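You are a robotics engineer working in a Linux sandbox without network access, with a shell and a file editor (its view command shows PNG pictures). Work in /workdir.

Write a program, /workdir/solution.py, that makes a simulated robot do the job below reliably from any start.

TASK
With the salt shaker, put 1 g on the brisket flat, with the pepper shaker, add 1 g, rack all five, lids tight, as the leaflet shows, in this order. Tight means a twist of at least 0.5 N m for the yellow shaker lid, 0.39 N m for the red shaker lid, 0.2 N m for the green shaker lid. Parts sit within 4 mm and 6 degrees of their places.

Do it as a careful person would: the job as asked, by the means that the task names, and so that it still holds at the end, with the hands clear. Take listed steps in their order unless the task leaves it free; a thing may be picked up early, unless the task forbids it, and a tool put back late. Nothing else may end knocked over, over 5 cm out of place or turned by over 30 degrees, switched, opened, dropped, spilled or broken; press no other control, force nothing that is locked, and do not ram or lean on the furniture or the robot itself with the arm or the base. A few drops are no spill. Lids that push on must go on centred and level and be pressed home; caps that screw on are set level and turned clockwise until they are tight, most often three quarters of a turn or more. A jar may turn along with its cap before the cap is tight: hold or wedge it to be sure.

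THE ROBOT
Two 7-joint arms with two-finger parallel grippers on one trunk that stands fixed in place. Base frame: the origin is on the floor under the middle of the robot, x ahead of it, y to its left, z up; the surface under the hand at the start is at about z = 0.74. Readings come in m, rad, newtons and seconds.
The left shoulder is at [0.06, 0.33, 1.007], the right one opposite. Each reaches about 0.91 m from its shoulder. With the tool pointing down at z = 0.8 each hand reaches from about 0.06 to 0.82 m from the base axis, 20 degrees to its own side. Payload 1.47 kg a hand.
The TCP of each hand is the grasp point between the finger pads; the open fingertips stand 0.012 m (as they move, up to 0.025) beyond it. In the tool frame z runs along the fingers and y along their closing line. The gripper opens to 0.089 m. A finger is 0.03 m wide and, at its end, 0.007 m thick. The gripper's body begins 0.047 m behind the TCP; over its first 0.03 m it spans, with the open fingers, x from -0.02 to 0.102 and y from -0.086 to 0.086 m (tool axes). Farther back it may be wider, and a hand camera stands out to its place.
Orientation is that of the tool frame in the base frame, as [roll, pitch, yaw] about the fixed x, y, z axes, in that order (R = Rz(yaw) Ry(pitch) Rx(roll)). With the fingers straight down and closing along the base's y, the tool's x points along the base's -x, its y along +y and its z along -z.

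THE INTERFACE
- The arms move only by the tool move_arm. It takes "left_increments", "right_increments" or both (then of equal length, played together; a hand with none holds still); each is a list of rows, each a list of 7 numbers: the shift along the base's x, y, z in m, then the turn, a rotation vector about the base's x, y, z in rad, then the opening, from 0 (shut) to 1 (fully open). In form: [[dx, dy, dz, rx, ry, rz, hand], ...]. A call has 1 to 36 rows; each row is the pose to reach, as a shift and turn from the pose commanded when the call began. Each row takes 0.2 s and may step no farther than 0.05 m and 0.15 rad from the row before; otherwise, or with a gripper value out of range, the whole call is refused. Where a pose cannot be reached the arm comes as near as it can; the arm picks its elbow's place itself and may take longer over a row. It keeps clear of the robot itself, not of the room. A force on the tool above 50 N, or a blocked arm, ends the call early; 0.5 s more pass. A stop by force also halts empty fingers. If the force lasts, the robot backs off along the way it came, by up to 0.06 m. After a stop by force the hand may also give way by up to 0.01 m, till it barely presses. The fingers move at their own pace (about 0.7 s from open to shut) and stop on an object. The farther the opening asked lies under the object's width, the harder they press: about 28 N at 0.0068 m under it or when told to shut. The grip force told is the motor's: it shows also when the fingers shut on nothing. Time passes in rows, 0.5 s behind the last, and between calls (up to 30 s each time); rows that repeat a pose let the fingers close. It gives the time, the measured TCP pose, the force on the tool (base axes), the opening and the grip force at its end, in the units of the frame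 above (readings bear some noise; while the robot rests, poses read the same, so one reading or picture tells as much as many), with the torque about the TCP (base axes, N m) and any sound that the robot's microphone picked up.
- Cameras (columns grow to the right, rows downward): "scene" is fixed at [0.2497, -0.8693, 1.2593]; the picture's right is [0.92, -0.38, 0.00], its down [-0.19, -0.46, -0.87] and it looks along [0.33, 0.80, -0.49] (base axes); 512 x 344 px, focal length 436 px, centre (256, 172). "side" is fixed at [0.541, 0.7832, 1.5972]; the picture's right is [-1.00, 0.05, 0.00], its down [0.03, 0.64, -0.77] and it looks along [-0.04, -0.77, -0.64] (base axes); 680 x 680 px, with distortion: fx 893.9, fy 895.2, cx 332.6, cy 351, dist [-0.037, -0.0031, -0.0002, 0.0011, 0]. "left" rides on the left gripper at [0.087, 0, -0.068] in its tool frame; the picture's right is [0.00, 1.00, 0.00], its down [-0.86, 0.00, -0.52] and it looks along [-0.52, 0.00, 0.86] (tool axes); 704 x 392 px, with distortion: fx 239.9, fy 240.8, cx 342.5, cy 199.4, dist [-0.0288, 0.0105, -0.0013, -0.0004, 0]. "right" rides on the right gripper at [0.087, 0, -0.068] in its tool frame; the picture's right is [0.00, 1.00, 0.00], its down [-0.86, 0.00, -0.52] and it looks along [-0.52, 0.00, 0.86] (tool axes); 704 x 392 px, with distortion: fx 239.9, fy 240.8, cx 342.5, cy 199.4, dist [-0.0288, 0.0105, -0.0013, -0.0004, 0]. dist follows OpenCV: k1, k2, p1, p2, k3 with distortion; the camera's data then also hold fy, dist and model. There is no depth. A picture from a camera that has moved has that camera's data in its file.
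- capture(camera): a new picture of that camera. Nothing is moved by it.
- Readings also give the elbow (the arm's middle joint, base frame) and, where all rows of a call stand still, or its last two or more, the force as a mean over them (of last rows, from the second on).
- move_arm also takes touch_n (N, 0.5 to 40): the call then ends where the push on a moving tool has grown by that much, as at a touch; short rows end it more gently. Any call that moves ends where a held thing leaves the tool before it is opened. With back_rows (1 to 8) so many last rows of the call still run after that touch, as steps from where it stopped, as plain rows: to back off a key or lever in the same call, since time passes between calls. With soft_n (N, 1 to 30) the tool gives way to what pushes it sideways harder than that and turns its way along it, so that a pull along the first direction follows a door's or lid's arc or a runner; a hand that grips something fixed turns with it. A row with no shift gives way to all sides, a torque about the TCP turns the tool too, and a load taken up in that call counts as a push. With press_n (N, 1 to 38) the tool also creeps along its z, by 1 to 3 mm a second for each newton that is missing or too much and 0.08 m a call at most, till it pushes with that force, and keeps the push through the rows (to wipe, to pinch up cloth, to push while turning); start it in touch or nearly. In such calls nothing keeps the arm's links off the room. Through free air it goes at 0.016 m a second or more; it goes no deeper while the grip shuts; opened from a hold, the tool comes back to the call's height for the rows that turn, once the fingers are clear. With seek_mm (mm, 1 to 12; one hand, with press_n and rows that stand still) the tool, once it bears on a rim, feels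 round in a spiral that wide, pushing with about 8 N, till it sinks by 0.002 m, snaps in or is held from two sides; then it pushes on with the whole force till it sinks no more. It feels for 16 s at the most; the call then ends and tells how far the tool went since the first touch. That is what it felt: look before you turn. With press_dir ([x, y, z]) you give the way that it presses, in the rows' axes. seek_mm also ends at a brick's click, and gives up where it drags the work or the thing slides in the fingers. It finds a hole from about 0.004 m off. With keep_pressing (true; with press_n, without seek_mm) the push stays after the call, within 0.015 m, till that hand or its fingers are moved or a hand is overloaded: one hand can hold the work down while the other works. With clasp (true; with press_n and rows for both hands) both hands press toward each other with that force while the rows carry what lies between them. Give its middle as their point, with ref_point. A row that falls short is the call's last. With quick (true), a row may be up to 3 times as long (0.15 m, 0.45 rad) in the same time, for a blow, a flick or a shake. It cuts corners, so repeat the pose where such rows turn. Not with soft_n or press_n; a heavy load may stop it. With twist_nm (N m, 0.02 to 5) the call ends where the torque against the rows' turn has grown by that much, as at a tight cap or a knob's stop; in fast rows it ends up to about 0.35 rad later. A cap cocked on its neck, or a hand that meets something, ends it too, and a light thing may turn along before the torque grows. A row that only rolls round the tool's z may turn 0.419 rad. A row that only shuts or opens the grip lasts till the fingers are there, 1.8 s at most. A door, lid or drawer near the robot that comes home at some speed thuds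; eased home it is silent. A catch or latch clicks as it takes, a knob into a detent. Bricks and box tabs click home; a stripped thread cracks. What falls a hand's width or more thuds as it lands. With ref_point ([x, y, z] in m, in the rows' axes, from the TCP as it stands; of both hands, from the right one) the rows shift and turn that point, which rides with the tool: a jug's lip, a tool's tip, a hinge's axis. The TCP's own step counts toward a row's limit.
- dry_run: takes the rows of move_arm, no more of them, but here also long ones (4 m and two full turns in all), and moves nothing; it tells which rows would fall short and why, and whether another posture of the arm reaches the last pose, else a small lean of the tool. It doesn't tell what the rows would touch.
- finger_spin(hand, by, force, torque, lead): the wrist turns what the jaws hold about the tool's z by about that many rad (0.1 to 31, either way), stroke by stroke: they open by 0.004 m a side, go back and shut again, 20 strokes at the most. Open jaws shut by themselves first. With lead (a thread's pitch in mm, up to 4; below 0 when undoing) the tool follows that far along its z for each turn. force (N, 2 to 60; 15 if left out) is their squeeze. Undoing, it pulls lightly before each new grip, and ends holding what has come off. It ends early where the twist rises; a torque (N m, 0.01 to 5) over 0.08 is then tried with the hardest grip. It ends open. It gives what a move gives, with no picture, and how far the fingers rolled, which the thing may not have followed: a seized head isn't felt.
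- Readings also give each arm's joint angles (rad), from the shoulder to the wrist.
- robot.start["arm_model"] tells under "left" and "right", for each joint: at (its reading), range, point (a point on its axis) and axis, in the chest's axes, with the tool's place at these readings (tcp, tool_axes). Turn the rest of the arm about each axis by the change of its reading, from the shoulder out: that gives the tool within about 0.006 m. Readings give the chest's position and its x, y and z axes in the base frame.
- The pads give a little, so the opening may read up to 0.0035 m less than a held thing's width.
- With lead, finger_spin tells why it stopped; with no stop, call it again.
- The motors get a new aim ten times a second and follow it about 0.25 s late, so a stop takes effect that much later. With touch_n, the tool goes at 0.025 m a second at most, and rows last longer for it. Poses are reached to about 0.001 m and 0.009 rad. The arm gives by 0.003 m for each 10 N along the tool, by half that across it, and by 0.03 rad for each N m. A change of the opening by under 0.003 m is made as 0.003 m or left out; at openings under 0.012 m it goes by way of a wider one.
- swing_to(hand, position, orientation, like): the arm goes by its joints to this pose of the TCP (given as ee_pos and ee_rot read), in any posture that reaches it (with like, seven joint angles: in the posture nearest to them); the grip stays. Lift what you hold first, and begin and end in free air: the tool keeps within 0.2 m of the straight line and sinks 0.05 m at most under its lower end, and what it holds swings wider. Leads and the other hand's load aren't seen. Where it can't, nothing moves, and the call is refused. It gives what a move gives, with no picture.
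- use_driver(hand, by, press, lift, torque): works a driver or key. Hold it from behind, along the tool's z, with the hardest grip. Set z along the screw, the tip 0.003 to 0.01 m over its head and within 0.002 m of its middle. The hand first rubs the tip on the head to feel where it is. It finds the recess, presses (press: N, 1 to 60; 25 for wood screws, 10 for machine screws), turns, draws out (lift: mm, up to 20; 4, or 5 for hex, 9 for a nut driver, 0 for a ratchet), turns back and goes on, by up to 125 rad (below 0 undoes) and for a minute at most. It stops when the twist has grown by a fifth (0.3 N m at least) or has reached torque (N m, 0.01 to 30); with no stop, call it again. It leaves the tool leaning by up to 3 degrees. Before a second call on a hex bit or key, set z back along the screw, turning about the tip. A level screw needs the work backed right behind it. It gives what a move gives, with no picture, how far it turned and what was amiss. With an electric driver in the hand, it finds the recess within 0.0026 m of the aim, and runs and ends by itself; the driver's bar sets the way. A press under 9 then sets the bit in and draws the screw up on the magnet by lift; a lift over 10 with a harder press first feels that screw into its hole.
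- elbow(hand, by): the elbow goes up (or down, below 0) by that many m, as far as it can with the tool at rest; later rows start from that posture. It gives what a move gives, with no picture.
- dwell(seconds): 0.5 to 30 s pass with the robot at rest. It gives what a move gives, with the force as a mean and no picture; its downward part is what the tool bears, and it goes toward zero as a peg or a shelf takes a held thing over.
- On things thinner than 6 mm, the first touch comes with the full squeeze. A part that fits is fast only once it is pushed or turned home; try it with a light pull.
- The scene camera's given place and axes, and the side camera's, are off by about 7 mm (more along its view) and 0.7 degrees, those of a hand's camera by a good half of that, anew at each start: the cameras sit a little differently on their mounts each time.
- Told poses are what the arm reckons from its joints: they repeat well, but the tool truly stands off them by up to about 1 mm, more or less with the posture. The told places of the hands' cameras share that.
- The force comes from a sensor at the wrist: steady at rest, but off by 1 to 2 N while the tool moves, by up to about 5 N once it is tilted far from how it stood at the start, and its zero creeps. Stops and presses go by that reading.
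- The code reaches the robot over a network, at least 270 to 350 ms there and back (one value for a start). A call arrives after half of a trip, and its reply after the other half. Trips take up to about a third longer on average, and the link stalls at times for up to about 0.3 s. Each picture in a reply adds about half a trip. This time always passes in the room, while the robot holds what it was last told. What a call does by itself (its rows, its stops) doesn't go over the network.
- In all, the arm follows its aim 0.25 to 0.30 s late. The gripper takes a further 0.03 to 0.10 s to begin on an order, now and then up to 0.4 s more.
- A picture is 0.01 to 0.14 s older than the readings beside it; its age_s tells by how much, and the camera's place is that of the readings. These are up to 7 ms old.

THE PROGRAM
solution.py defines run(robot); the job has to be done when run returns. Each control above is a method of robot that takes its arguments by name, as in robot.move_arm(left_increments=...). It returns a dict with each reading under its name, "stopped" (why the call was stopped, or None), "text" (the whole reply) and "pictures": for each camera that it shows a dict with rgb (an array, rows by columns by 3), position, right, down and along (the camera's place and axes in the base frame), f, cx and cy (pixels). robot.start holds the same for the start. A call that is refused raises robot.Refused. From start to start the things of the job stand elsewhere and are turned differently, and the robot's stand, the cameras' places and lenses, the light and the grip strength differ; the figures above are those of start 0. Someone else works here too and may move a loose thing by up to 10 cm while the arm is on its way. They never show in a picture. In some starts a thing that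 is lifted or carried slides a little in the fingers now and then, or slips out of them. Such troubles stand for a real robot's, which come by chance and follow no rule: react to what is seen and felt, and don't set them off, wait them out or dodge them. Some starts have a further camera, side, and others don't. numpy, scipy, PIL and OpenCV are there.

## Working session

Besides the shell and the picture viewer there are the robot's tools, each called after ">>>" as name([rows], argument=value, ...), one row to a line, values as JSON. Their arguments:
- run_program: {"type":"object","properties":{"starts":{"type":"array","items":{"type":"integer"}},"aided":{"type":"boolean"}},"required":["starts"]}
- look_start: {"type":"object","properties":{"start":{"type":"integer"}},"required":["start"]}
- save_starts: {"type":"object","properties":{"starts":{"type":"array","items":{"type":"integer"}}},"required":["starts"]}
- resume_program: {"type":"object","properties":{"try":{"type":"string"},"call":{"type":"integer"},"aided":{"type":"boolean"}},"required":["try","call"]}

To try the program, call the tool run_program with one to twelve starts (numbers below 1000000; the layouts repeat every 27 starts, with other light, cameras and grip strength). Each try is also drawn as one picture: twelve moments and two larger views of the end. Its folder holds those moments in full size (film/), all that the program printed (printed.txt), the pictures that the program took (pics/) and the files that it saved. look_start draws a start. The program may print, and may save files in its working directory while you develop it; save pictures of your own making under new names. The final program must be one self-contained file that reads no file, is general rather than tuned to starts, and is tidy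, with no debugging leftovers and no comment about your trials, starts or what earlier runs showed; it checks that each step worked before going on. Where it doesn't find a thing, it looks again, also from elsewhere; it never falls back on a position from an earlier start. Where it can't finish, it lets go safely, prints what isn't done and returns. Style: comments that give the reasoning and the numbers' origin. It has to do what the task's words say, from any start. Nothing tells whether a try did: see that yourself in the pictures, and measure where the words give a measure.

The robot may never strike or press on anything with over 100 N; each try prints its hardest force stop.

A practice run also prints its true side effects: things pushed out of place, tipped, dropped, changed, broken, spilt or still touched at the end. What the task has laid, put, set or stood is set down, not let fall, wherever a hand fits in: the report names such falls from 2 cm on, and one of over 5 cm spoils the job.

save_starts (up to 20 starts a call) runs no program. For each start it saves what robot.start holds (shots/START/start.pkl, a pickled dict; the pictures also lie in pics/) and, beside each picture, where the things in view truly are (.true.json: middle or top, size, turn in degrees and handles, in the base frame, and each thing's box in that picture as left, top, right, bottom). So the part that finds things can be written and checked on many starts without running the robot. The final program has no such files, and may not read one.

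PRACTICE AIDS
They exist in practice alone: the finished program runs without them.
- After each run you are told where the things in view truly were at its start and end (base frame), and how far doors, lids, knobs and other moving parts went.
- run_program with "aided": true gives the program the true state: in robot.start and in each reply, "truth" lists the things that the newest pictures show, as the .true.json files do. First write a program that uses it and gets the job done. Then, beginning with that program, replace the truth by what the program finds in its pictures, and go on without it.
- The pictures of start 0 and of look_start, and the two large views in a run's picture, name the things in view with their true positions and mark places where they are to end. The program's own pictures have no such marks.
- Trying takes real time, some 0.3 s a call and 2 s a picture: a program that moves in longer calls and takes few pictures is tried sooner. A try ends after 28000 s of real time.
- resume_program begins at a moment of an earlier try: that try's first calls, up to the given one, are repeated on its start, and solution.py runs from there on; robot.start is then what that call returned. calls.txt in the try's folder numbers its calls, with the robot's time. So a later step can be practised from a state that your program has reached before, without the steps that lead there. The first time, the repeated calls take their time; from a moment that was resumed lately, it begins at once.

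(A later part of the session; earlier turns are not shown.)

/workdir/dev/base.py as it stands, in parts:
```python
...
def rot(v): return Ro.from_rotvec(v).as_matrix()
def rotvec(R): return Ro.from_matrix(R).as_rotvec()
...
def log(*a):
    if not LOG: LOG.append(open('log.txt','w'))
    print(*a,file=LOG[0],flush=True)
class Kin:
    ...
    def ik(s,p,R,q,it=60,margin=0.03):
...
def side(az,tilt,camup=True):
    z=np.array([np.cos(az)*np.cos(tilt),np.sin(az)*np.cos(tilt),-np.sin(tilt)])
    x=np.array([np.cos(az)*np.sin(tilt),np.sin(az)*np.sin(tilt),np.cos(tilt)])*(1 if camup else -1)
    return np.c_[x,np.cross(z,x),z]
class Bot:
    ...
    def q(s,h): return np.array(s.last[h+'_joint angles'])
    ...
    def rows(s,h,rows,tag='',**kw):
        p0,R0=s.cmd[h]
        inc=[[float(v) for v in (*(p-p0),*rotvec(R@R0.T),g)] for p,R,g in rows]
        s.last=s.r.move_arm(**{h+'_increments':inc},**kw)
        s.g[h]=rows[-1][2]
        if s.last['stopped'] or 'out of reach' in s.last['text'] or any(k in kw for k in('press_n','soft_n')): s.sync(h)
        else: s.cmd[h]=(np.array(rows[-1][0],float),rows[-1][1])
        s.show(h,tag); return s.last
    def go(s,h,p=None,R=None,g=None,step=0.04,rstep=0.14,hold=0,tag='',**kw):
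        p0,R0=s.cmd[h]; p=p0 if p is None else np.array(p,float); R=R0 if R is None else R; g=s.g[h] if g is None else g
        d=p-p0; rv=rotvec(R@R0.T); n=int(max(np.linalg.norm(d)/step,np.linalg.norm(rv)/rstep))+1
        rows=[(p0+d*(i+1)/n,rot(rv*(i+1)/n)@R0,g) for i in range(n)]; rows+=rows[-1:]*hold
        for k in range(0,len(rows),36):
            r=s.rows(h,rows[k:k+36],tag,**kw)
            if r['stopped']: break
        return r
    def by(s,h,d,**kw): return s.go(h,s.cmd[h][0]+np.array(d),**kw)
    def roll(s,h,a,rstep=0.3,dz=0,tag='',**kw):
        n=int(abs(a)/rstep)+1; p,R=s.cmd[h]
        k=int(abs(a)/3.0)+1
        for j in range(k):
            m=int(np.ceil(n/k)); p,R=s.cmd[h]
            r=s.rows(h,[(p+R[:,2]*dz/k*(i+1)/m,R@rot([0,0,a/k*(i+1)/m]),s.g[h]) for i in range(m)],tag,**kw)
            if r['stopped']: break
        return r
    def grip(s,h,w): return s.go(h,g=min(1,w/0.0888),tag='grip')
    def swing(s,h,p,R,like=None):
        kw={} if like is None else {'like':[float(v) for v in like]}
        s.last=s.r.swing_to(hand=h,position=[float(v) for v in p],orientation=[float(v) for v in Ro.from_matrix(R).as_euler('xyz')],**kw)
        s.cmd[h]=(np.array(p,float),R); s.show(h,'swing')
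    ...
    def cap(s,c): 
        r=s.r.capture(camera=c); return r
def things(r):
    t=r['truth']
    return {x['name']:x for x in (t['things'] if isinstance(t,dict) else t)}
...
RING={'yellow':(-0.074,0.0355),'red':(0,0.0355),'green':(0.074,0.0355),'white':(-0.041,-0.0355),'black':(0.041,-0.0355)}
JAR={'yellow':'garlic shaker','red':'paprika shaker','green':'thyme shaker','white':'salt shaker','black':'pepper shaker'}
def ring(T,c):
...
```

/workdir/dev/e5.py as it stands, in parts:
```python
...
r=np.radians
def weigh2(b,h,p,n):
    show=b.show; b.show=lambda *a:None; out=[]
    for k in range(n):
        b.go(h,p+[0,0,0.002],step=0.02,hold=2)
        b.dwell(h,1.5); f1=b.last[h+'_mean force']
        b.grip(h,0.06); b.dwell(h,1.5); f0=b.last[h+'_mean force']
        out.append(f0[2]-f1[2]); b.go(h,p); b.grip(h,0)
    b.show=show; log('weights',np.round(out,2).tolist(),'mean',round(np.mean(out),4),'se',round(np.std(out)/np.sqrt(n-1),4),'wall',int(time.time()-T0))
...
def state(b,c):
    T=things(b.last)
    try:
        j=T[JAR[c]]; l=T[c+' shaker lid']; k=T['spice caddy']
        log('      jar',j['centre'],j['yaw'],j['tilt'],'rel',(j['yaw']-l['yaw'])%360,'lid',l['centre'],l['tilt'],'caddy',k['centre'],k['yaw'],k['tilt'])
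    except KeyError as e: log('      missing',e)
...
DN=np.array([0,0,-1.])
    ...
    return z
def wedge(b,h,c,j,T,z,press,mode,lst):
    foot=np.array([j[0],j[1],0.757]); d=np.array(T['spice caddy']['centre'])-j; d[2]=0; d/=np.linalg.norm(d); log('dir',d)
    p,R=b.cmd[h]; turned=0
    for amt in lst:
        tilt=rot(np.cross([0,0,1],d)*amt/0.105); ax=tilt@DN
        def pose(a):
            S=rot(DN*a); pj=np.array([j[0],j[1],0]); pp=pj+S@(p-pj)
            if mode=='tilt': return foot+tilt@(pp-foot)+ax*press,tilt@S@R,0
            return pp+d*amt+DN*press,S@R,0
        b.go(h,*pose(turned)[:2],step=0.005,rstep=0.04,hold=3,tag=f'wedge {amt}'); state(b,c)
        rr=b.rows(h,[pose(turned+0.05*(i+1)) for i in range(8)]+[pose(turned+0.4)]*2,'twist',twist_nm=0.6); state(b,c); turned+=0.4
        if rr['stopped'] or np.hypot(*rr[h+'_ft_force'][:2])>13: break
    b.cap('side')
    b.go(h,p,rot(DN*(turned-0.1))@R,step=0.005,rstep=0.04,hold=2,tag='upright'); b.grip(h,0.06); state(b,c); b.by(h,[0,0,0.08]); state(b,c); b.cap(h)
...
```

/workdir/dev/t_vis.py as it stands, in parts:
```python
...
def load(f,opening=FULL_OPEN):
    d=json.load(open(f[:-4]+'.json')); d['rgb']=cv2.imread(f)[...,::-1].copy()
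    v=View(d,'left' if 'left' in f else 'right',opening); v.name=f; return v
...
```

```bash
cd /workdir; grep -E " (86.7|88.5|90.6) s" runs/015_start14/calls.txt; cd dev; python3 - <<'EOF'
s=open('e5.py').read()
lib=s[:s.index('def wedge(')]
open('lib5.py','w').write(lib)
EOF
cat > e6.py <<'EOF'
def wedge(b,h,c,j,az,press,lst,stop=0.62,dturn=0.3):
    foot=np.array([j[0],j[1],0.757]); d=np.array([np.cos(az),np.sin(az),0]); p,R=b.cmd[h]; turned=0
    show=b.show; b.show=lambda *a:None
    log('=== az',np.degrees(az),'press',press,'closing az',np.degrees(np.arctan2(R[1,1],R[0,1])).round(),'q',b.q(h))
    def rep(tag,ax):
        F=np.array(b.last.get(h+'_mean force',b.last[h+'_ft_force'])); M=np.array(b.last[h+'_moment']); T=things(b.last); J=T[JAR[c]]; L=T[c+' shaker lid']; K=T['spice caddy']
        log(tag,'side %.1f cross %.1f P %.1f tq %.2f Mt %.2f'%(-F@d,F@np.cross([0,0,1],d),F[2],-M@ax,-M@np.cross([0,0,1],d)),'jar',J['centre'],J['yaw'],J['tilt'],'rel',(J['yaw']-L['yaw'])%360,'cad',K['centre'][:2],K['yaw'],K['tilt'],(b.last['stopped'] or '')[:60],'REACH' if 'out of reach' in b.last['text'] else '',[l for l in b.last['text'].split('\n') if 'heard' in l] or '')
        return -F@d
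    for deg in lst:
        tilt=rot(np.cross([0,0,1],d)*r(deg)); ax=tilt@DN
        def pose(a):
            S=rot(DN*a); pj=np.array([j[0],j[1],0]); pp=pj+S@(p-pj)
            return foot+tilt@(pp-foot)+DN*press,tilt@S@R,0
        b.go(h,*pose(turned)[:2],step=0.005,rstep=0.05,hold=2); rep(f'tilt {deg}',ax)
        rr=b.rows(h,[pose(turned+dturn*(i+1)/6) for i in range(6)]+[pose(turned+dturn)]*1,twist_nm=stop); s=rep('   twist',ax); turned+=dturn
        if rr['stopped'] or s>11: break
    R1=b.pose(h)[1]; a=rotvec(R1@(tilt@R).T)@ax
    b.go(h,p,rot(DN*(a-0.05))@R,step=0.004,rstep=0.04,hold=2); rep('upright',DN); b.grip(h,0.06); rep('open',DN)
    b.show=show; return p,R
def run(robot):
    b=Bot(robot); h='left'; j=np.array(things(robot.start)['paprika shaker']['centre'])
    p,R=wedge(b,h,'red',j,r(70),0.010,[9,12,14,16,18,20,22])
    j=np.array(things(b.last)['paprika shaker']['centre'])
    b.go(h,[j[0],j[1],p[2]],rot(DN*1.0)@R,hold=2); b.grip(h,0)
    wedge(b,h,'red',j,r(100),0.016,[9,12,14,16,18,20,22])
EOF
cat base.py lib5.py e6.py > ../solution.py
```

```text
43 86.7 s move_arm
44 88.5 s move_arm
45 90.6 s move_arm
```

>>> resume_program(try="015_start14", call=44, aided=true)

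```text
start 14: the program ran to its end; ended at 136 s after 22 calls; force stops 0; side effects: none; picture: runs/016_start14/film.png
truly, at the start (base frame, m): salt shaker middle [0.421, -0.143, 0.787], turned -10.0 degrees; brisket flat middle [0.559, -0.391, 0.761]; pepper shaker middle [0.397, 0.08, 0.787], turned -67.0 degrees; spice caddy middle [0.605, -0.118, 0.757], turned 121.0 degrees; garlic shaker middle [0.47, 0.219, 0.79], turned -156.0 degrees; paprika shaker middle [0.644, 0.069, 0.79], turned -101.0 degrees; thyme shaker middle [0.812, 0.164, 0.79], turned 158.0 degrees; white shaker lid middle [0.536, 0.065, 0.748], turned -96.0 degrees; black shaker lid middle [0.574, 0.169, 0.748], turned -102.0 degrees; yellow shaker lid middle [0.74, 0.189, 0.748], turned -95.0 degrees; red shaker lid middle [0.649, 0.175, 0.748], turned -96.0 degrees; green shaker lid middle [0.757, 0.091, 0.748], turned -93.0 degrees; skewer crown middle [0.615, 0.38, 0.757], turned -90.0 degrees; steel skewer middle [0.715, 0.306, 0.818], turned -90.0 degrees; steel skewer middle [0.715, 0.368, 0.818], turned -90.0 degrees; small sheet pan middle [0.566, -0.389, 0.749], turned -85.0 degrees
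truly, at the end (base frame, m): salt shaker middle [0.421, -0.143, 0.787], turned -10.0 degrees; brisket flat middle [0.559, -0.391, 0.761]; pepper shaker middle [0.397, 0.08, 0.787], turned -67.0 degrees; spice caddy middle [0.605, -0.111, 0.757], turned 120.0 degrees; garlic shaker middle [0.47, 0.219, 0.79], turned -156.0 degrees; paprika shaker middle [0.573, -0.128, 0.802], turned -59.0 degrees; thyme shaker middle [0.812, 0.164, 0.79], turned 158.0 degrees; white shaker lid middle [0.536, 0.065, 0.748], turned -96.0 degrees; black shaker lid middle [0.574, 0.169, 0.748], turned -102.0 degrees; yellow shaker lid middle [0.74, 0.189, 0.748], turned -95.0 degrees; red shaker lid middle [0.573, -0.128, 0.847], turned -134.0 degrees; green shaker lid middle [0.757, 0.091, 0.748], turned -93.0 degrees; small sheet pan middle [0.566, -0.389, 0.749], turned -85.0 degrees; leaflet middle [0.896, -0.15, 0.873], turned -90.0 degrees; charcoal basket middle [0.432, -0.655, 0.77], turned 0.0 degrees; charcoal briquette middle [0.398, -0.787, 0.754], turned -87.0 degrees
```

```bash
cd /workdir; cut -c1-200 runs/016_start14/log.txt
```

```text
=== az 70.0 press 0.01 closing az 13.0 q [ 0.866  0.97  -0.269  0.906  0.227  1.293  2.447]
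tilt 9 side 1.3 cross 1.5 P 12.6 tq -0.00 Mt -0.12 jar [0.577, -0.132, 0.804] 22.0 7 rel 55.0 cad [0.605, -0.118] 121.0 0   
   twist side 1.1 cross 2.6 P 12.8 tq 0.06 Mt -0.16 jar [0.577, -0.132, 0.804] 10.0 7 rel 60.0 cad [0.605, -0.118] 121.0 0   
tilt 12 side 2.7 cross 2.8 P 14.1 tq 0.07 Mt -0.22 jar [0.578, -0.131, 0.804] 9.0 9 rel 59.0 cad [0.605, -0.118] 121.0 0   
   twist side 2.6 cross 4.4 P 14.7 tq 0.14 Mt -0.31 jar [0.577, -0.131, 0.804] -4.0 8 rel 62.0 cad [0.605, -0.118] 121.0 0   
tilt 14 side 3.3 cross 5.2 P 16.2 tq 0.09 Mt -0.22 jar [0.578, -0.131, 0.805] -5.0 10 rel 61.0 cad [0.605, -0.118] 121.0 0   
   twist side 0.8 cross 6.7 P 16.5 tq 0.17 Mt -0.29 jar [0.577, -0.13, 0.805] -20.0 10 rel 63.0 cad [0.605, -0.118] 121.0 0   
tilt 16 side 1.4 cross 6.5 P 16.9 tq 0.11 Mt -0.33 jar [0.578, -0.129, 0.805] -20.0 12 rel 63.0 cad [0.605, -0.118] 121.0 0   
   twist side 0.6 cross 5.5 P 15.3 tq 0.23 Mt -0.15 jar [0.578, -0.129, 0.805] -28.0 12 rel 70.0 cad [0.606, -0.118] 121.0 0   
tilt 18 side 4.1 cross 5.0 P 16.1 tq 0.08 Mt -0.05 jar [0.578, -0.129, 0.805] -28.0 12 rel 70.0 cad [0.606, -0.118] 121.0 0   
   twist side -0.1 cross -0.5 P 0.2 tq -0.10 Mt 0.06 jar [0.577, -0.129, 0.805] -30.0 12 rel 74.0 cad [0.606, -0.118] 121.0 0 stopped in row 5 (left hand): the torque grew by the amount   
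upright side 2.3 cross -1.1 P -0.1 tq -0.01 Mt -0.28 jar [0.574, -0.134, 0.804] -28.0 5 rel 74.0 cad [0.606, -0.113] 120.0 0   
open side 0.2 cross -0.0 P -0.0 tq -0.01 Mt -0.01 jar [0.575, -0.13, 0.802] -28.0 0 rel 73.0 cad [0.606, -0.113] 120.0 0   
 l t 116.4 p [0.5754, -0.1295, 0.8611] F [0.16, 0.42, -0.1] M [-0.04, 0.02, -0.01] w 0.06 0.0   
grip l t 118.2 p [0.5754, -0.1295, 0.8611] F [0.08, 0.34, -0.06] M [-0.05, -0.01, 0.0] w 0.0476 27.9   
=== az 100.0 press 0.016 closing az -44.0 q [ 0.78   0.918 -0.096  0.977  0.075  1.244  1.499]
tilt 9 side -3.4 cross 3.9 P 21.1 tq 0.06 Mt 0.36 jar [0.575, -0.126, 0.804] -27.0 9 rel 74.0 cad [0.606, -0.113] 120.0 0   
   twist side -3.1 cross 2.8 P 21.4 tq 0.03 Mt 0.26 jar [0.574, -0.126, 0.804] -44.0 9 rel 75.0 cad [0.606, -0.113] 120.0 0   
tilt 12 side -1.4 cross 1.8 P 21.7 tq -0.02 Mt 0.30 jar [0.574, -0.124, 0.805] -45.0 11 rel 74.0 cad [0.606, -0.113] 120.0 0   
   twist side -1.5 cross 1.6 P 20.3 tq 0.13 Mt 0.00 jar [0.575, -0.124, 0.805] -62.0 11 rel 74.0 cad [0.606, -0.113] 120.0 0   
tilt 14 side 1.3 cross 1.0 P 21.0 tq 0.04 Mt 0.08 jar [0.574, -0.123, 0.805] -62.0 13 rel 75.0 cad [0.606, -0.113] 120.0 0   
   twist side 0.5 cross -0.0 P 0.3 tq -0.10 Mt -0.01 jar [0.574, -0.124, 0.805] -63.0 12 rel 75.0 cad [0.606, -0.113] 120.0 0 stopped in row 3 (left hand): the torque grew by the amount   
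upright side 2.1 cross -1.1 P 0.1 tq -0.02 Mt -0.33 jar [0.573, -0.129, 0.803] -60.0 2 rel 75.0 cad [0.605, -0.111] 120.0 0   
open side 0.2 cross -0.3 P -0.0 tq -0.01 Mt -0.05 jar [0.573, -0.128, 0.802] -59.0 0 rel 75.0 cad [0.605, -0.111] 120.0 0   
```

```bash
cd /workdir/dev; cat > e6.py <<'EOF'
def wedge(b,h,c,j,az,press,deg0,goal,n):
    foot=np.array([j[0],j[1],0.757]); d=np.array([np.cos(az),np.sin(az),0]); p,R=b.cmd[h]; turned=0
    show=b.show; b.show=lambda *a:None
    log('=== az',np.degrees(az),'press',press,'closing az',np.degrees(np.arctan2(R[1,1],R[0,1])).round(),'M0',b.last[h+'_moment'])
    def rep(tag,ax):
        F=np.array(b.last.get(h+'_mean force',b.last[h+'_ft_force'])); M=np.array(b.last[h+'_moment']); T=things(b.last); J=T[JAR[c]]; L=T[c+' shaker lid']; K=T['spice caddy']
        Rm=b.pose(h)[1]
        log(tag,'side %.1f cross %.1f P %.1f tq %.2f Mt %.2f Mc %.2f roll %.1f'%(-F@d,F@np.cross([0,0,1],d),F[2],-M@ax,-M@np.cross([0,0,1],d),M@d,np.degrees(rotvec(Rm@R.T)@ax)),'jar',J['centre'],J['yaw'],J['tilt'],'rel',(J['yaw']-L['yaw'])%360,'cad',K['centre'][:2],(b.last['stopped'] or '')[:60],'REACH' if 'out of reach' in b.last['text'] else '',[l for l in b.last['text'].split('\n') if 'heard' in l] or '')
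        return -F@d,-M@ax
    def pose(deg,a):
        tilt=rot(np.cross([0,0,1],d)*r(deg)); S=rot(DN*a); pj=np.array([j[0],j[1],0]); pp=pj+S@(p-pj)
        return foot+tilt@(pp-foot)+DN*press,tilt@S@R
    b.go(h,*pose(0,0),step=0.005); deg=deg0; last=0
    b.go(h,*pose(deg,0),step=0.005,rstep=0.06,hold=1)
    for k in range(n):
        turned+=0.05; b.go(h,*pose(deg,turned),hold=1)
        ax=rot(np.cross([0,0,1],d)*r(12))@DN; s,tq=rep(f'{deg} {np.degrees(turned):.0f}',ax)
        if tq>goal: break
        if tq<last+0.04 and s<7: deg+=1
        last=tq
    b.go(h,*pose(deg,turned-0.06),rstep=0.05); rep('ease',ax)
    b.go(h,*pose(0,turned-0.06),step=0.004,rstep=0.05,hold=2); rep('upright',DN)
    b.go(h,p,hold=1); rep('up',DN); b.grip(h,0.06); rep('open',DN)
    b.show=show; return p,R
def run(robot):
    b=Bot(robot); h='left'; j=np.array(things(robot.start)['paprika shaker']['centre'])
    p,R=wedge(b,h,'red',j,r(70),0.013,13,0.95,26)
EOF
cat base.py lib5.py e6.py > ../solution.py
```

```text
(no output)
```

>>> resume_program(try="015_start14", call=44, aided=true)

```text
start 14: the program ran to its end; ended at 133 s after 32 calls; force stops 0; side effects: se paprika/cap is still touched; picture: runs/017_start14/film.png
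truly, at the start (base frame, m): salt shaker middle [0.421, -0.143, 0.787], turned -10.0 degrees; brisket flat middle [0.559, -0.391, 0.761]; pepper shaker middle [0.397, 0.08, 0.787], turned -67.0 degrees; spice caddy middle [0.605, -0.118, 0.757], turned 121.0 degrees; garlic shaker middle [0.47, 0.219, 0.79], turned -156.0 degrees; paprika shaker middle [0.644, 0.069, 0.79], turned -101.0 degrees; thyme shaker middle [0.812, 0.164, 0.79], turned 158.0 degrees; white shaker lid middle [0.536, 0.065, 0.748], turned -96.0 degrees; black shaker lid middle [0.574, 0.169, 0.748], turned -102.0 degrees; yellow shaker lid middle [0.74, 0.189, 0.748], turned -95.0 degrees; red shaker lid middle [0.649, 0.175, 0.748], turned -96.0 degrees; green shaker lid middle [0.757, 0.091, 0.748], turned -93.0 degrees; skewer crown middle [0.615, 0.38, 0.757], turned -90.0 degrees; steel skewer middle [0.715, 0.306, 0.818], turned -90.0 degrees; steel skewer middle [0.715, 0.368, 0.818], turned -90.0 degrees; small sheet pan middle [0.566, -0.389, 0.749], turned -85.0 degrees
truly, at the end (base frame, m): salt shaker middle [0.421, -0.143, 0.787], turned -10.0 degrees; brisket flat middle [0.559, -0.391, 0.761]; pepper shaker middle [0.397, 0.08, 0.787], turned -67.0 degrees; spice caddy middle [0.602, -0.114, 0.757], turned 121.0 degrees; garlic shaker middle [0.47, 0.219, 0.79], turned -156.0 degrees; paprika shaker middle [0.571, -0.132, 0.802], turned 0.0 degrees; thyme shaker middle [0.812, 0.164, 0.79], turned 158.0 degrees; white shaker lid middle [0.536, 0.065, 0.748], turned -96.0 degrees; black shaker lid middle [0.574, 0.169, 0.748], turned -102.0 degrees; red shaker lid middle [0.571, -0.133, 0.847], turned -73.0 degrees; green shaker lid middle [0.757, 0.091, 0.748],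 turned -93.0 degrees; small sheet pan middle [0.566, -0.389, 0.749], turned -85.0 degrees; leaflet middle [0.896, -0.15, 0.873], turned -90.0 degrees; charcoal basket middle [0.432, -0.655, 0.77], turned 0.0 degrees; charcoal briquette middle [0.398, -0.787, 0.754], turned -87.0 degrees; charcoal briquette middle [0.471, -0.787, 0.754], turned -92.0 degrees
```

```bash
cd /workdir; cut -c1-200 runs/017_start14/log.txt
```

```text
=== az 70.0 press 0.013 closing az 13.0 M0 [-0.07, -0.02, -0.02]
13 3 side 2.3 cross 2.5 P 17.5 tq 0.06 Mt -0.28 Mc 0.22 roll 3.2 jar [0.578, -0.131, 0.805] 20.0 10 rel 55.0 cad [0.605, -0.118]   
13 6 side 2.4 cross 2.4 P 17.7 tq 0.08 Mt -0.29 Mc 0.31 roll 5.9 jar [0.578, -0.131, 0.804] 18.0 10 rel 56.0 cad [0.605, -0.118]   
14 9 side 3.0 cross 3.0 P 18.3 tq 0.11 Mt -0.30 Mc 0.30 roll 9.2 jar [0.578, -0.13, 0.805] 16.0 11 rel 57.0 cad [0.605, -0.118]   
15 11 side 3.0 cross 3.0 P 18.9 tq 0.11 Mt -0.32 Mc 0.30 roll 12.0 jar [0.578, -0.13, 0.805] 14.0 11 rel 58.0 cad [0.605, -0.118]   
16 14 side 3.4 cross 3.5 P 19.6 tq 0.07 Mt -0.30 Mc 0.32 roll 14.6 jar [0.579, -0.13, 0.805] 13.0 12 rel 59.0 cad [0.605, -0.118]   
17 17 side 3.0 cross 4.2 P 19.6 tq 0.12 Mt -0.45 Mc 0.37 roll 17.5 jar [0.579, -0.129, 0.805] 10.0 13 rel 59.0 cad [0.605, -0.118]   
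17 20 side 2.9 cross 5.6 P 20.0 tq 0.26 Mt -0.50 Mc 0.46 roll 20.4 jar [0.579, -0.129, 0.805] 9.0 13 rel 61.0 cad [0.605, -0.118]   
17 23 side 2.6 cross 5.3 P 19.9 tq 0.34 Mt -0.56 Mc 0.43 roll 23.0 jar [0.578, -0.129, 0.805] 9.0 13 rel 63.0 cad [0.605, -0.118]   
17 26 side 3.0 cross 7.1 P 20.4 tq 0.43 Mt -0.45 Mc 0.48 roll 25.6 jar [0.578, -0.129, 0.805] 8.0 13 rel 65.0 cad [0.605, -0.118]   
17 29 side 3.3 cross 5.9 P 20.2 tq 0.27 Mt -0.45 Mc 0.47 roll 28.6 jar [0.578, -0.129, 0.805] 8.0 13 rel 67.0 cad [0.606, -0.118]   
18 32 side 3.9 cross 5.7 P 19.9 tq 0.26 Mt -0.31 Mc 0.41 roll 32.0 jar [0.579, -0.129, 0.805] 6.0 13 rel 68.0 cad [0.606, -0.118]   
19 34 side 5.6 cross 4.2 P 19.8 tq 0.37 Mt -0.37 Mc 0.28 roll 34.5 jar [0.579, -0.129, 0.805] 5.0 13 rel 68.0 cad [0.606, -0.118]   
19 37 side 4.0 cross 4.3 P 19.2 tq 0.31 Mt -0.47 Mc 0.22 roll 37.5 jar [0.579, -0.129, 0.805] 4.0 13 rel 68.0 cad [0.606, -0.118]   
20 40 side 5.8 cross 4.2 P 19.1 tq 0.37 Mt -0.40 Mc 0.20 roll 40.2 jar [0.579, -0.129, 0.805] 4.0 13 rel 69.0 cad [0.606, -0.118]   
20 43 side 5.2 cross 4.8 P 19.2 tq 0.50 Mt -0.53 Mc 0.28 roll 43.2 jar [0.579, -0.129, 0.805] 3.0 13 rel 71.0 cad [0.606, -0.118]   
20 46 side 4.9 cross 6.2 P 20.4 tq 0.45 Mt -0.44 Mc 0.45 roll 45.8 jar [0.579, -0.129, 0.805] 1.0 13 rel 72.0 cad [0.606, -0.118]   
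21 49 side 6.0 cross 5.5 P 20.2 tq 0.40 Mt -0.36 Mc 0.35 roll 48.8 jar [0.579, -0.129, 0.805] 1.0 13 rel 73.0 cad [0.606, -0.118]   
22 52 side 6.7 cross 5.6 P 20.6 tq 0.45 Mt -0.33 Mc 0.29 roll 51.8 jar [0.579, -0.129, 0.805] 0.0 13 rel 72.0 cad [0.606, -0.117]   
22 54 side 6.5 cross 3.8 P 19.1 tq 0.45 Mt -0.46 Mc 0.25 roll 54.8 jar [0.579, -0.128, 0.805] -1.0 13 rel 72.0 cad [0.606, -0.117]   
23 57 side 6.7 cross 3.4 P 19.5 tq 0.37 Mt -0.33 Mc 0.24 roll 57.8 jar [0.578, -0.128, 0.805] -2.0 13 rel 72.0 cad [0.606, -0.117]   
24 60 side 7.8 cross 2.8 P 19.5 tq 0.33 Mt -0.36 Mc 0.23 roll 60.9 jar [0.578, -0.128, 0.805] -2.0 13 rel 72.0 cad [0.606, -0.117]   
24 63 side 6.9 cross 2.9 P 18.8 tq 0.36 Mt -0.39 Mc 0.20 roll 63.8 jar [0.578, -0.128, 0.805] -3.0 13 rel 72.0 cad [0.606, -0.117]   
25 66 side 8.0 cross 3.3 P 19.0 tq 0.41 Mt -0.54 Mc 0.22 roll 66.5 jar [0.578, -0.128, 0.805] -3.0 13 rel 73.0 cad [0.606, -0.117]   
25 69 side 7.6 cross 2.0 P 18.3 tq 0.35 Mt -0.50 Mc 0.17 roll 69.5 jar [0.578, -0.128, 0.805] -4.0 13 rel 72.0 cad [0.606, -0.117]   
25 72 side 8.0 cross 0.4 P 18.3 tq 0.33 Mt -0.51 Mc 0.13 roll 72.6 jar [0.577, -0.128, 0.805] -4.0 13 rel 73.0 cad [0.606, -0.117]   
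25 74 side 7.8 cross 0.3 P 17.0 tq 0.38 Mt -0.45 Mc 0.08 roll 75.3 jar [0.577, -0.128, 0.805] -5.0 13 rel 73.0 cad [0.606, -0.117]   
ease side 7.7 cross -2.9 P 16.8 tq -0.38 Mt -0.30 Mc -0.17 roll 73.5 jar [0.578, -0.128, 0.805] -4.0 13 rel 72.0 cad [0.606, -0.117]   
upright side -2.7 cross -3.5 P 11.7 tq -0.08 Mt -0.25 Mc -0.27 roll 70.8 jar [0.573, -0.141, 0.804] -3.0 8 rel 73.0 cad [0.606, -0.117]   
up side 1.0 cross -2.5 P -0.2 tq 0.00 Mt -0.16 Mc -0.28 roll 70.9 jar [0.569, -0.138, 0.805] -3.0 9 rel 73.0 cad [0.602, -0.114]   
open side -0.1 cross -0.4 P -0.3 tq -0.02 Mt -0.03 Mc -0.01 roll 70.9 jar [0.571, -0.132, 0.802] 0.0 1 rel 73.0 cad [0.602, -0.114]   
```

```bash
cd /workdir/dev; cat > e6.py <<'EOF'
def wedge(b,h,c,j,az,P,S,goal,n):
    foot=np.array([j[0],j[1],0.752]); d=np.array([np.cos(az),np.sin(az),0]); p,R=b.cmd[h]; turned=0; Z=-DN; t=np.cross(Z,d)
    b.go(h,hold=2); F0=np.array(b.last[h+'_mean force']); M0=np.array(b.last[h+'_moment'])
    show=b.show; b.show=lambda *a:None
    log('=== az',np.degrees(az),'P',P,'S',S,'closing az',np.degrees(np.arctan2(R[1,1],R[0,1])).round(),'M0',M0,F0)
    def rep(tag,ax):
        F=F0-np.array(b.last.get(h+'_mean force',b.last[h+'_ft_force'])); M=M0-np.array(b.last[h+'_moment']); T=things(b.last); J=T[JAR[c]]; L=T[c+' shaker lid']; K=T['spice caddy']
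        pm,Rm=b.pose(h); M=M+np.cross(-0.016*Rm[:,2],F)
        log(tag,'side %.1f cross %.1f P %.1f tq %.2f Mt %.2f Mc %.2f roll %.1f disp %.1f %.1f %.1f'%(F@d,F@t,-F[2],M@ax,M@t,M@d,np.degrees(rotvec(Rm@R.T)@ax),(pm-p)@d*1e3,(pm-p)@t*1e3,(pm-p)[2]*1e3),'jar',J['yaw'],J['tilt'],'rel',(J['yaw']-L['yaw'])%360,'cad',K['centre'][:2],K['yaw'],(b.last['stopped'] or '')[:60],'REACH' if 'out of reach' in b.last['text'] else '',[l for l in b.last['text'].split('\n') if 'heard' in l] or '')
        return F,M@ax
    def pose(deg,a,off):
        tilt=rot(t*r(deg)); Sp=rot(DN*a); pp=foot+Sp@(p-foot); piv=foot+0.02*d
        return piv+tilt@(pp-piv)-d*0.003*deg/13+off,tilt@Sp@R
    off=DN*P/1150; b.go(h,*pose(0,0,off),step=0.005,hold=1); F,_=rep('press',DN); deg=13
    off=off-F*(1,1,0)/1100; b.go(h,*pose(deg,0,off),step=0.005,rstep=0.06,hold=2); ax=rot(t*r(deg))@DN; F,tq=rep('tilt',ax)
    for k in range(n):
        want=S*d+P*DN; err=want-F; off=off+err/1300
        if err@d<1.5: turned+=0.06
        b.go(h,*pose(deg,turned,off),hold=2); F,tq=rep(f'{np.degrees(turned):.0f}',ax)
        if tq>goal or turned>1.0: break
    b.go(h,*pose(deg,turned-0.03,off-S*d/1100),rstep=0.05); rep('ease',ax)
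    b.go(h,*pose(0,turned-0.03,DN*P/1150),step=0.004,rstep=0.05,hold=2); rep('upright',DN)
    b.go(h,p,hold=1); rep('up',DN); b.grip(h,0.06); rep('open',DN)
    b.show=show; return p,R
def run(robot):
    b=Bot(robot); h='left'; j=np.array(things(robot.start)['paprika shaker']['centre']); p=b.cmd[h][0]; p=np.array([j[0],j[1],p[2]-0.001])
    b.grip(h,0.06); b.roll(h,2.0,rstep=0.4); b.go(h,p,hold=2); b.grip(h,0)
    p,R=wedge(b,h,'red',j,r(60),10,5,0.9,22)
    j=np.array(things(b.last)['paprika shaker']['centre'])
    b.go(h,[j[0],j[1],p[2]],R,hold=2); b.grip(h,0)
    wedge(b,h,'red',j,r(60),10,7.5,0.9,14)
EOF
cat base.py lib5.py e6.py > ../solution.py
```

```text
(no output)
```

>>> resume_program(try="015_start14", call=44, aided=true)

```text
start 14: the program ran to its end; ended at 173 s after 53 calls; force stops 0; side effects: se paprika/cap is still touched; picture: runs/018_start14/film.png
truly, at the start (base frame, m): salt shaker middle [0.421, -0.143, 0.787], turned -10.0 degrees; brisket flat middle [0.559, -0.391, 0.761]; pepper shaker middle [0.397, 0.08, 0.787], turned -67.0 degrees; spice caddy middle [0.605, -0.118, 0.757], turned 121.0 degrees; garlic shaker middle [0.47, 0.219, 0.79], turned -156.0 degrees; paprika shaker middle [0.644, 0.069, 0.79], turned -101.0 degrees; thyme shaker middle [0.812, 0.164, 0.79], turned 158.0 degrees; white shaker lid middle [0.536, 0.065, 0.748], turned -96.0 degrees; black shaker lid middle [0.574, 0.169, 0.748], turned -102.0 degrees; yellow shaker lid middle [0.74, 0.189, 0.748], turned -95.0 degrees; red shaker lid middle [0.649, 0.175, 0.748], turned -96.0 degrees; green shaker lid middle [0.757, 0.091, 0.748], turned -93.0 degrees; skewer crown middle [0.615, 0.38, 0.757], turned -90.0 degrees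; steel skewer middle [0.715, 0.306, 0.818], turned -90.0 degrees; steel skewer middle [0.715, 0.368, 0.818], turned -90.0 degrees; small sheet pan middle [0.566, -0.389, 0.749], turned -85.0 degrees
truly, at the end (base frame, m): salt shaker middle [0.421, -0.143, 0.787], turned -10.0 degrees; brisket flat middle [0.559, -0.391, 0.761]; pepper shaker middle [0.397, 0.08, 0.787], turned -67.0 degrees; spice caddy middle [0.608, -0.111, 0.757], turned 116.0 degrees; garlic shaker middle [0.47, 0.219, 0.79], turned -156.0 degrees; paprika shaker middle [0.576, -0.127, 0.802], turned -39.0 degrees; thyme shaker middle [0.812, 0.164, 0.79], turned 158.0 degrees; white shaker lid middle [0.536, 0.065, 0.748], turned -96.0 degrees; black shaker lid middle [0.574, 0.169, 0.748], turned -102.0 degrees; red shaker lid middle [0.576, -0.127, 0.847], turned -119.0 degrees; green shaker lid middle [0.757, 0.091, 0.748], turned -93.0 degrees; small sheet pan middle [0.566, -0.389, 0.749], turned -85.0 degrees; leaflet middle [0.896, -0.15, 0.873], turned -90.0 degrees; charcoal basket middle [0.432, -0.655, 0.77], turned 0.0 degrees; charcoal briquette middle [0.398, -0.787, 0.754], turned -87.0 degrees; charcoal briquette middle [0.471, -0.787, 0.754], turned -92.0 degrees
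```

```bash
cd /workdir; cut -c1-170 runs/018_start14/log.txt | grep -v " l t "
```

```text
=== az 59.99999999999999 P 10 S 5 closing az -101.0 M0 [-0.05  0.    0.  ] [ 0.12  0.33 -0.3 ]
press side -1.2 cross -3.7 P 11.1 tq -0.03 Mt -0.02 Mc -0.25 roll 0.2 disp 0.1 -0.8 0.6 jar 22.0 0 rel 55.0 cad [0.605, -0.118] 121.0   
tilt side 1.0 cross 1.1 P 9.7 tq -0.07 Mt 0.44 Mc 0.01 roll 0.3 disp 21.5 0.2 2.4 jar 21.0 12 rel 54.0 cad [0.605, -0.118] 121.0   
0 side 3.0 cross -0.3 P 9.9 tq -0.02 Mt 0.32 Mc -0.06 roll 0.5 disp 22.0 -0.1 2.2 jar 21.0 12 rel 54.0 cad [0.605, -0.118] 121.0   
0 side 4.0 cross 1.2 P 9.4 tq -0.07 Mt 0.24 Mc 0.03 roll 0.6 disp 22.4 0.2 2.3 jar 21.0 13 rel 54.0 cad [0.605, -0.118] 121.0   
3 side 4.9 cross -1.5 P 11.5 tq 0.07 Mt 0.17 Mc -0.17 roll 3.6 disp 23.1 -0.2 2.4 jar 21.0 13 rel 57.0 cad [0.605, -0.118] 121.0   
7 side 4.7 cross 1.0 P 9.7 tq 0.08 Mt 0.25 Mc -0.03 roll 7.1 disp 23.3 0.5 2.4 jar 20.0 13 rel 60.0 cad [0.605, -0.118] 121.0   
10 side 4.6 cross -0.2 P 9.9 tq 0.12 Mt 0.04 Mc -0.00 roll 10.4 disp 23.2 0.1 2.5 jar 19.0 13 rel 62.0 cad [0.605, -0.118] 121.0   
14 side 5.1 cross -0.3 P 10.1 tq 0.20 Mt 0.09 Mc -0.03 roll 13.8 disp 23.5 0.1 2.4 jar 17.0 13 rel 63.0 cad [0.605, -0.118] 121.0   
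17 side 4.0 cross 0.0 P 10.3 tq 0.16 Mt -0.01 Mc -0.12 roll 17.1 disp 23.6 0.2 2.4 jar 16.0 13 rel 65.0 cad [0.605, -0.118] 121.0   
21 side 4.8 cross 0.4 P 8.9 tq 0.06 Mt -0.22 Mc 0.04 roll 20.7 disp 24.5 -0.1 2.2 jar 12.0 14 rel 65.0 cad [0.605, -0.118] 121.0   
24 side 3.8 cross -1.6 P 10.5 tq 0.22 Mt -0.21 Mc -0.06 roll 23.9 disp 24.4 0.5 2.2 jar 9.0 14 rel 65.0 cad [0.605, -0.118] 121.0   
28 side 5.1 cross -1.1 P 9.9 tq 0.51 Mt -0.21 Mc 0.02 roll 26.8 disp 24.4 0.8 2.2 jar 8.0 14 rel 67.0 cad [0.605, -0.118] 121.0   
31 side 5.2 cross -0.1 P 9.4 tq 0.59 Mt -0.25 Mc 0.13 roll 30.4 disp 24.5 1.7 2.2 jar 8.0 14 rel 70.0 cad [0.605, -0.117] 121.0   
34 side 5.1 cross -1.4 P 10.0 tq 0.68 Mt -0.19 Mc -0.03 roll 33.3 disp 24.5 1.7 2.2 jar 8.0 14 rel 73.0 cad [0.605, -0.117] 121.0   
38 side 5.1 cross 0.0 P 9.7 tq 0.69 Mt -0.08 Mc 0.10 roll 36.9 disp 24.7 2.7 2.1 jar 7.0 14 rel 76.0 cad [0.605, -0.117] 121.0   
41 side 4.9 cross -0.7 P 9.8 tq 0.79 Mt -0.11 Mc 0.07 roll 40.1 disp 24.7 3.0 2.1 jar 7.0 14 rel 79.0 cad [0.605, -0.117] 121.0   
45 side 4.8 cross -0.2 P 10.5 tq 0.53 Mt -0.08 Mc 0.12 roll 44.2 disp 25.0 2.9 2.2 jar 3.0 15 rel 79.0 cad [0.605, -0.117] 121.0   
48 side 4.4 cross -0.5 P 9.4 tq 0.70 Mt 0.11 Mc 0.09 roll 47.1 disp 25.7 3.4 2.5 jar 1.0 14 rel 80.0 cad [0.606, -0.117] 121.0   
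52 side 5.3 cross -0.8 P 10.8 tq 0.74 Mt 0.23 Mc -0.04 roll 50.3 disp 25.7 3.6 2.5 jar -2.0 14 rel 79.0 cad [0.606, -0.116] 120.0   
55 side 5.0 cross -0.1 P 9.7 tq 0.74 Mt 0.08 Mc 0.01 roll 53.8 disp 25.9 4.1 2.6 jar -4.0 14 rel 80.0 cad [0.606, -0.115] 120.0   
58 side 5.1 cross -0.5 P 10.8 tq 0.68 Mt 0.29 Mc -0.03 roll 57.1 disp 26.0 4.5 2.7 jar -7.0 14 rel 80.0 cad [0.606, -0.115] 120.0   
ease side -0.4 cross -0.5 P 11.2 tq -0.13 Mt 0.27 Mc -0.05 roll 57.1 disp 25.7 3.9 2.9 jar -7.0 14 rel 80.0 cad [0.606, -0.115] 120.0   
upright side -2.3 cross -3.4 P 10.6 tq -0.05 Mt -0.02 Mc -0.27 roll 56.7 disp 1.1 -0.4 0.2 jar -7.0 1 rel 80.0 cad [0.606, -0.115] 120.0   
up side -1.7 cross -0.6 P 1.0 tq -0.02 Mt 0.09 Mc -0.01 roll 56.6 disp 0.2 -0.3 0.5 jar -7.0 1 rel 80.0 cad [0.606, -0.115] 120.0   
open side -0.5 cross -0.2 P 0.5 tq -0.02 Mt 0.00 Mc -0.02 roll 56.6 disp -1.0 -0.7 0.5 jar -8.0 0 rel 80.0 cad [0.606, -0.115] 120.0   
=== az 59.99999999999999 P 10 S 7.5 closing az -101.0 M0 [-0.04  0.03 -0.02] [0.11 0.48 0.08]
press side -1.2 cross -4.3 P 10.8 tq -0.03 Mt -0.02 Mc -0.24 roll 0.1 disp 0.2 -0.6 0.8 jar -8.0 0 rel 80.0 cad [0.606, -0.115] 120.0   
tilt side 1.5 cross -0.4 P 9.4 tq -0.07 Mt 0.59 Mc 0.03 roll 0.6 disp 21.1 1.1 2.3 jar -8.0 12 rel 80.0 cad [0.606, -0.115] 120.0   
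0 side 5.5 cross 1.1 P 8.6 tq -0.00 Mt 0.45 Mc 0.12 roll 0.7 disp 21.9 1.7 2.6 jar -8.0 12 rel 80.0 cad [0.606, -0.115] 120.0   
0 side 6.5 cross 0.1 P 9.8 tq 0.00 Mt 0.31 Mc 0.07 roll 0.8 disp 22.5 1.6 2.6 jar -9.0 13 rel 79.0 cad [0.606, -0.115] 120.0   
3 side 6.7 cross -2.3 P 11.7 tq 0.51 Mt 0.13 Mc -0.07 roll 2.9 disp 23.0 1.4 2.4 jar -10.0 13 rel 80.0 cad [0.607, -0.115] 120.0   
7 side 6.3 cross 1.0 P 8.7 tq 0.22 Mt -0.03 Mc 0.17 roll 6.9 disp 23.4 2.0 2.5 jar -14.0 13 rel 80.0 cad [0.607, -0.115] 120.0   
10 side 5.8 cross 0.5 P 9.6 tq 0.08 Mt -0.26 Mc 0.04 roll 10.6 disp 24.4 1.5 2.3 jar -18.0 14 rel 80.0 cad [0.607, -0.115] 120.0   
10 side 6.4 cross 0.8 P 9.3 tq -0.04 Mt -0.33 Mc 0.05 roll 11.0 disp 24.7 1.4 2.2 jar -18.0 14 rel 80.0 cad [0.607, -0.115] 120.0   
14 side 6.8 cross -1.3 P 11.1 tq 0.09 Mt -0.38 Mc -0.06 roll 14.3 disp 25.4 1.5 2.2 jar -22.0 14 rel 80.0 cad [0.607, -0.115] 120.0   
17 side 7.4 cross -0.9 P 10.0 tq 0.25 Mt -0.42 Mc 0.01 roll 17.5 disp 25.7 2.1 2.2 jar -25.0 14 rel 80.0 cad [0.607, -0.115] 120.0   
21 side 7.7 cross -0.6 P 9.7 tq 0.46 Mt -0.33 Mc 0.05 roll 20.3 disp 25.9 2.4 2.3 jar -27.0 14 rel 81.0 cad [0.607, -0.115] 120.0   
24 side 7.4 cross -2.7 P 11.5 tq 0.56 Mt -0.01 Mc 0.07 roll 23.5 disp 25.4 3.0 2.6 jar -30.0 14 rel 81.0 cad [0.607, -0.114] 119.0   
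28 side 4.1 cross -0.8 P 10.2 tq 0.39 Mt 0.01 Mc -0.01 roll 27.0 disp 30.0 4.7 2.9 jar -33.0 13 rel 81.0 cad [0.609, -0.11] 117.0   
28 side 6.5 cross 0.9 P 9.5 tq 0.24 Mt 0.07 Mc 0.08 roll 27.4 disp 30.1 4.9 2.8 jar -34.0 13 rel 81.0 cad [0.609, -0.11] 117.0   
31 side 2.7 cross -2.5 P 11.2 tq 0.45 Mt 0.10 Mc -0.08 roll 30.4 disp 33.7 4.8 2.9 jar -37.0 13 rel 81.0 cad [0.611, -0.108] 116.0   
31 side 6.6 cross 3.1 P 7.5 tq 0.18 Mt 0.13 Mc 0.21 roll 31.2 disp 33.8 5.9 2.9 jar -37.0 13 rel 82.0 cad [0.611, -0.108] 116.0   
ease side 0.4 cross 1.9 P 9.0 tq -0.36 Mt 0.15 Mc 0.19 roll 30.3 disp 33.5 5.5 3.1 jar -37.0 13 rel 81.0 cad [0.611, -0.107] 116.0   
upright side -7.7 cross -4.6 P 12.2 tq -0.02 Mt 0.43 Mc -0.16 roll 28.9 disp 6.7 -2.2 1.5 jar -37.0 4 rel 80.0 cad [0.611, -0.108] 116.0   
up side -3.4 cross 0.3 P 0.9 tq 0.03 Mt 0.20 Mc 0.06 roll 29.0 disp 3.0 -1.5 1.6 jar -37.0 4 rel 80.0 cad [0.608, -0.111] 116.0   
open side -0.8 cross 0.1 P 0.1 tq -0.00 Mt -0.04 Mc -0.02 roll 29.5 disp -0.3 -0.5 0.6 jar -39.0 0 rel 80.0 cad [0.608, -0.111] 116.0   
```

```bash
cd /workdir/dev; python3 - <<'EOF'
exec(open('base.py').read())
st=pickle.load(open('../shots/14/start.pkl','rb')); k=Kin(st,'right'); r=np.radians
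for az in (20,40,60):
  for seed in ([0.5,0.2,0,2.3,1.2,0.5,0],[0,0,0,2.5,-1.5,1,1],[0,0,-0.5,2.5,2.5,1,0.3]):
    R=side(r(az),0,False); p=np.array([0.56,-0.03,0.985])
    q,e=k.ik(p-0.08*R[:,2],R,seed,200); q2,e2=k.ik(p,R,q,200); print(az,q.round(2),round(e,4),q2.round(2),round(e2,4))
EOF
```

```text
20 [ 1.33 -0.21 -0.62  2.8   3.02  1.13 -0.31] 0.1866 [ 1.05  0.08 -0.41  2.49  3.02  1.01 -0.15] 0.1593
20 [ 0.41 -0.14  0.31  2.7  -2.71  1.02 -0.19] 0.0002 [ 0.36  0.09  0.27  2.44 -2.8   0.99 -0.22] 0.0
20 [ 1.38 -0.22 -0.68  2.8   3.02  1.14 -0.32] 0.1859 [ 1.09  0.08 -0.45  2.49  3.02  1.01 -0.15] 0.1594
40 [ 0.38 -0.15  0.02  2.71  2.79  1.02  0.19] 0.0 [0.41 0.09 0.05 2.44 2.85 0.97 0.16] 0.0
40 [-0.5  -0.28  0.93  2.78 -3.02  1.13  0.37] 0.1545 [-0.21  0.09  0.67  2.48 -3.02  0.99  0.1 ] 0.1385
40 [ 0.45 -0.15 -0.05  2.71  2.79  1.02  0.18] 0.0001 [ 0.48  0.08 -0.02  2.44  2.86  0.97  0.17] 0.0
60 [ 0.21  0.02 -0.1   2.55  2.13  1.25  0.48] 0.0 [ 0.3   0.17 -0.01  2.36  2.28  1.14  0.46] 0.0
60 [-1.45 -1.64  1.65  2.67 -3.02  2.03  1.6 ] 0.0002 [-1.41 -1.67  1.63  2.47 -3.02  1.78  1.62] 0.0002
60 [ 0.32  0.02 -0.21  2.55  2.13  1.25  0.48] 0.0 [ 0.41  0.17 -0.12  2.36  2.29  1.15  0.47] 0.0
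```

```bash
cd /workdir/dev; cat > e7.py <<'EOF'
def run(robot):
    b=Bot(robot); h='left'; g='right'; c='red'
    p=b.cmd[h][0]; b.by(h,[0,0,0.08]); b.go(h,[0.56,-0.03,1.055],hold=2)
    j=np.array(things(b.last)['paprika shaker']['centre']); log(j)
    R=side(r(60),0,False); pg=j-[0,0,0.012]
    b.swing(g,pg-0.09*R[:,2],R,[0.21,0.02,-0.1,2.55,2.13,1.25,0.48]); b.go(g,pg,step=0.02,hold=2); b.grip(g,0); b.cap('side')
    b.go(h,hold=3); M0=np.array(b.last[h+'_moment']); N0=np.array(b.last[g+'_moment']); b.show=lambda *a:None
    for k in range(34):
        b.roll(h,0.035 if k<26 else -0.045,rstep=0.05); b.go(h,hold=2) if k%4==3 else None
        T=things(b.last); J=T[JAR[c]]; L=T[c+' shaker lid']
        log(k,'tq %.2f other %.2f'%(b.last[h+'_moment'][2]-M0[2],b.last[g+'_moment'][2]-N0[2]),'F',b.last[h+'_ft_force'],'M',b.last[h+'_moment'],'jar',J['yaw'],J['tilt'],'rel',(J['yaw']-L['yaw'])%360,'lid z',L['centre'][2]-J['centre'][2],[l for l in b.last['text'].split('\n') if 'heard' in l] or '')
EOF
cat base.py lib5.py e7.py > ../solution.py
```

```text
(no output)
```

>>> resume_program(try="015_start14", call=44, aided=true)

```text
start 14: the program ran to its end; ended at 151 s after 49 calls; force stops 0; side effects: se paprika is still touched; se paprika/cap is still touched; picture: runs/019_start14/film.png
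truly, at the start (base frame, m): salt shaker middle [0.421, -0.143, 0.787], turned -10.0 degrees; brisket flat middle [0.559, -0.391, 0.761]; pepper shaker middle [0.397, 0.08, 0.787], turned -67.0 degrees; spice caddy middle [0.605, -0.118, 0.757], turned 121.0 degrees; garlic shaker middle [0.47, 0.219, 0.79], turned -156.0 degrees; paprika shaker middle [0.644, 0.069, 0.79], turned -101.0 degrees; thyme shaker middle [0.812, 0.164, 0.79], turned 158.0 degrees; white shaker lid middle [0.536, 0.065, 0.748], turned -96.0 degrees; black shaker lid middle [0.574, 0.169, 0.748], turned -102.0 degrees; yellow shaker lid middle [0.74, 0.189, 0.748], turned -95.0 degrees; red shaker lid middle [0.649, 0.175, 0.748], turned -96.0 degrees; green shaker lid middle [0.757, 0.091, 0.748], turned -93.0 degrees; skewer crown middle [0.615, 0.38, 0.757], turned -90.0 degrees; steel skewer middle [0.715, 0.306, 0.818], turned -90.0 degrees; steel skewer middle [0.715, 0.368, 0.818], turned -90.0 degrees; small sheet pan middle [0.566, -0.389, 0.749], turned -85.0 degrees
truly, at the end (base frame, m): salt shaker middle [0.421, -0.143, 0.787], turned -10.0 degrees; brisket flat middle [0.559, -0.391, 0.761]; pepper shaker middle [0.397, 0.08, 0.787], turned -67.0 degrees; spice caddy middle [0.605, -0.118, 0.757], turned 121.0 degrees; garlic shaker middle [0.47, 0.219, 0.79], turned -156.0 degrees; paprika shaker middle [0.558, -0.031, 0.996], turned 17.0 degrees; thyme shaker middle [0.812, 0.164, 0.79], turned 158.0 degrees; white shaker lid middle [0.536, 0.065, 0.748], turned -96.0 degrees; black shaker lid middle [0.574, 0.169, 0.748], turned -102.0 degrees; yellow shaker lid middle [0.74, 0.189, 0.748], turned -95.0 degrees; red shaker lid middle [0.557, -0.034, 1.041],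 turned -63.0 degrees; green shaker lid middle [0.757, 0.091, 0.748], turned -93.0 degrees; leaflet middle [0.896, -0.15, 0.873], turned -90.0 degrees; steel skewer middle [0.715, 0.306, 0.818], turned -90.0 degrees; small sheet pan middle [0.566, -0.389, 0.749], turned -85.0 degrees
```

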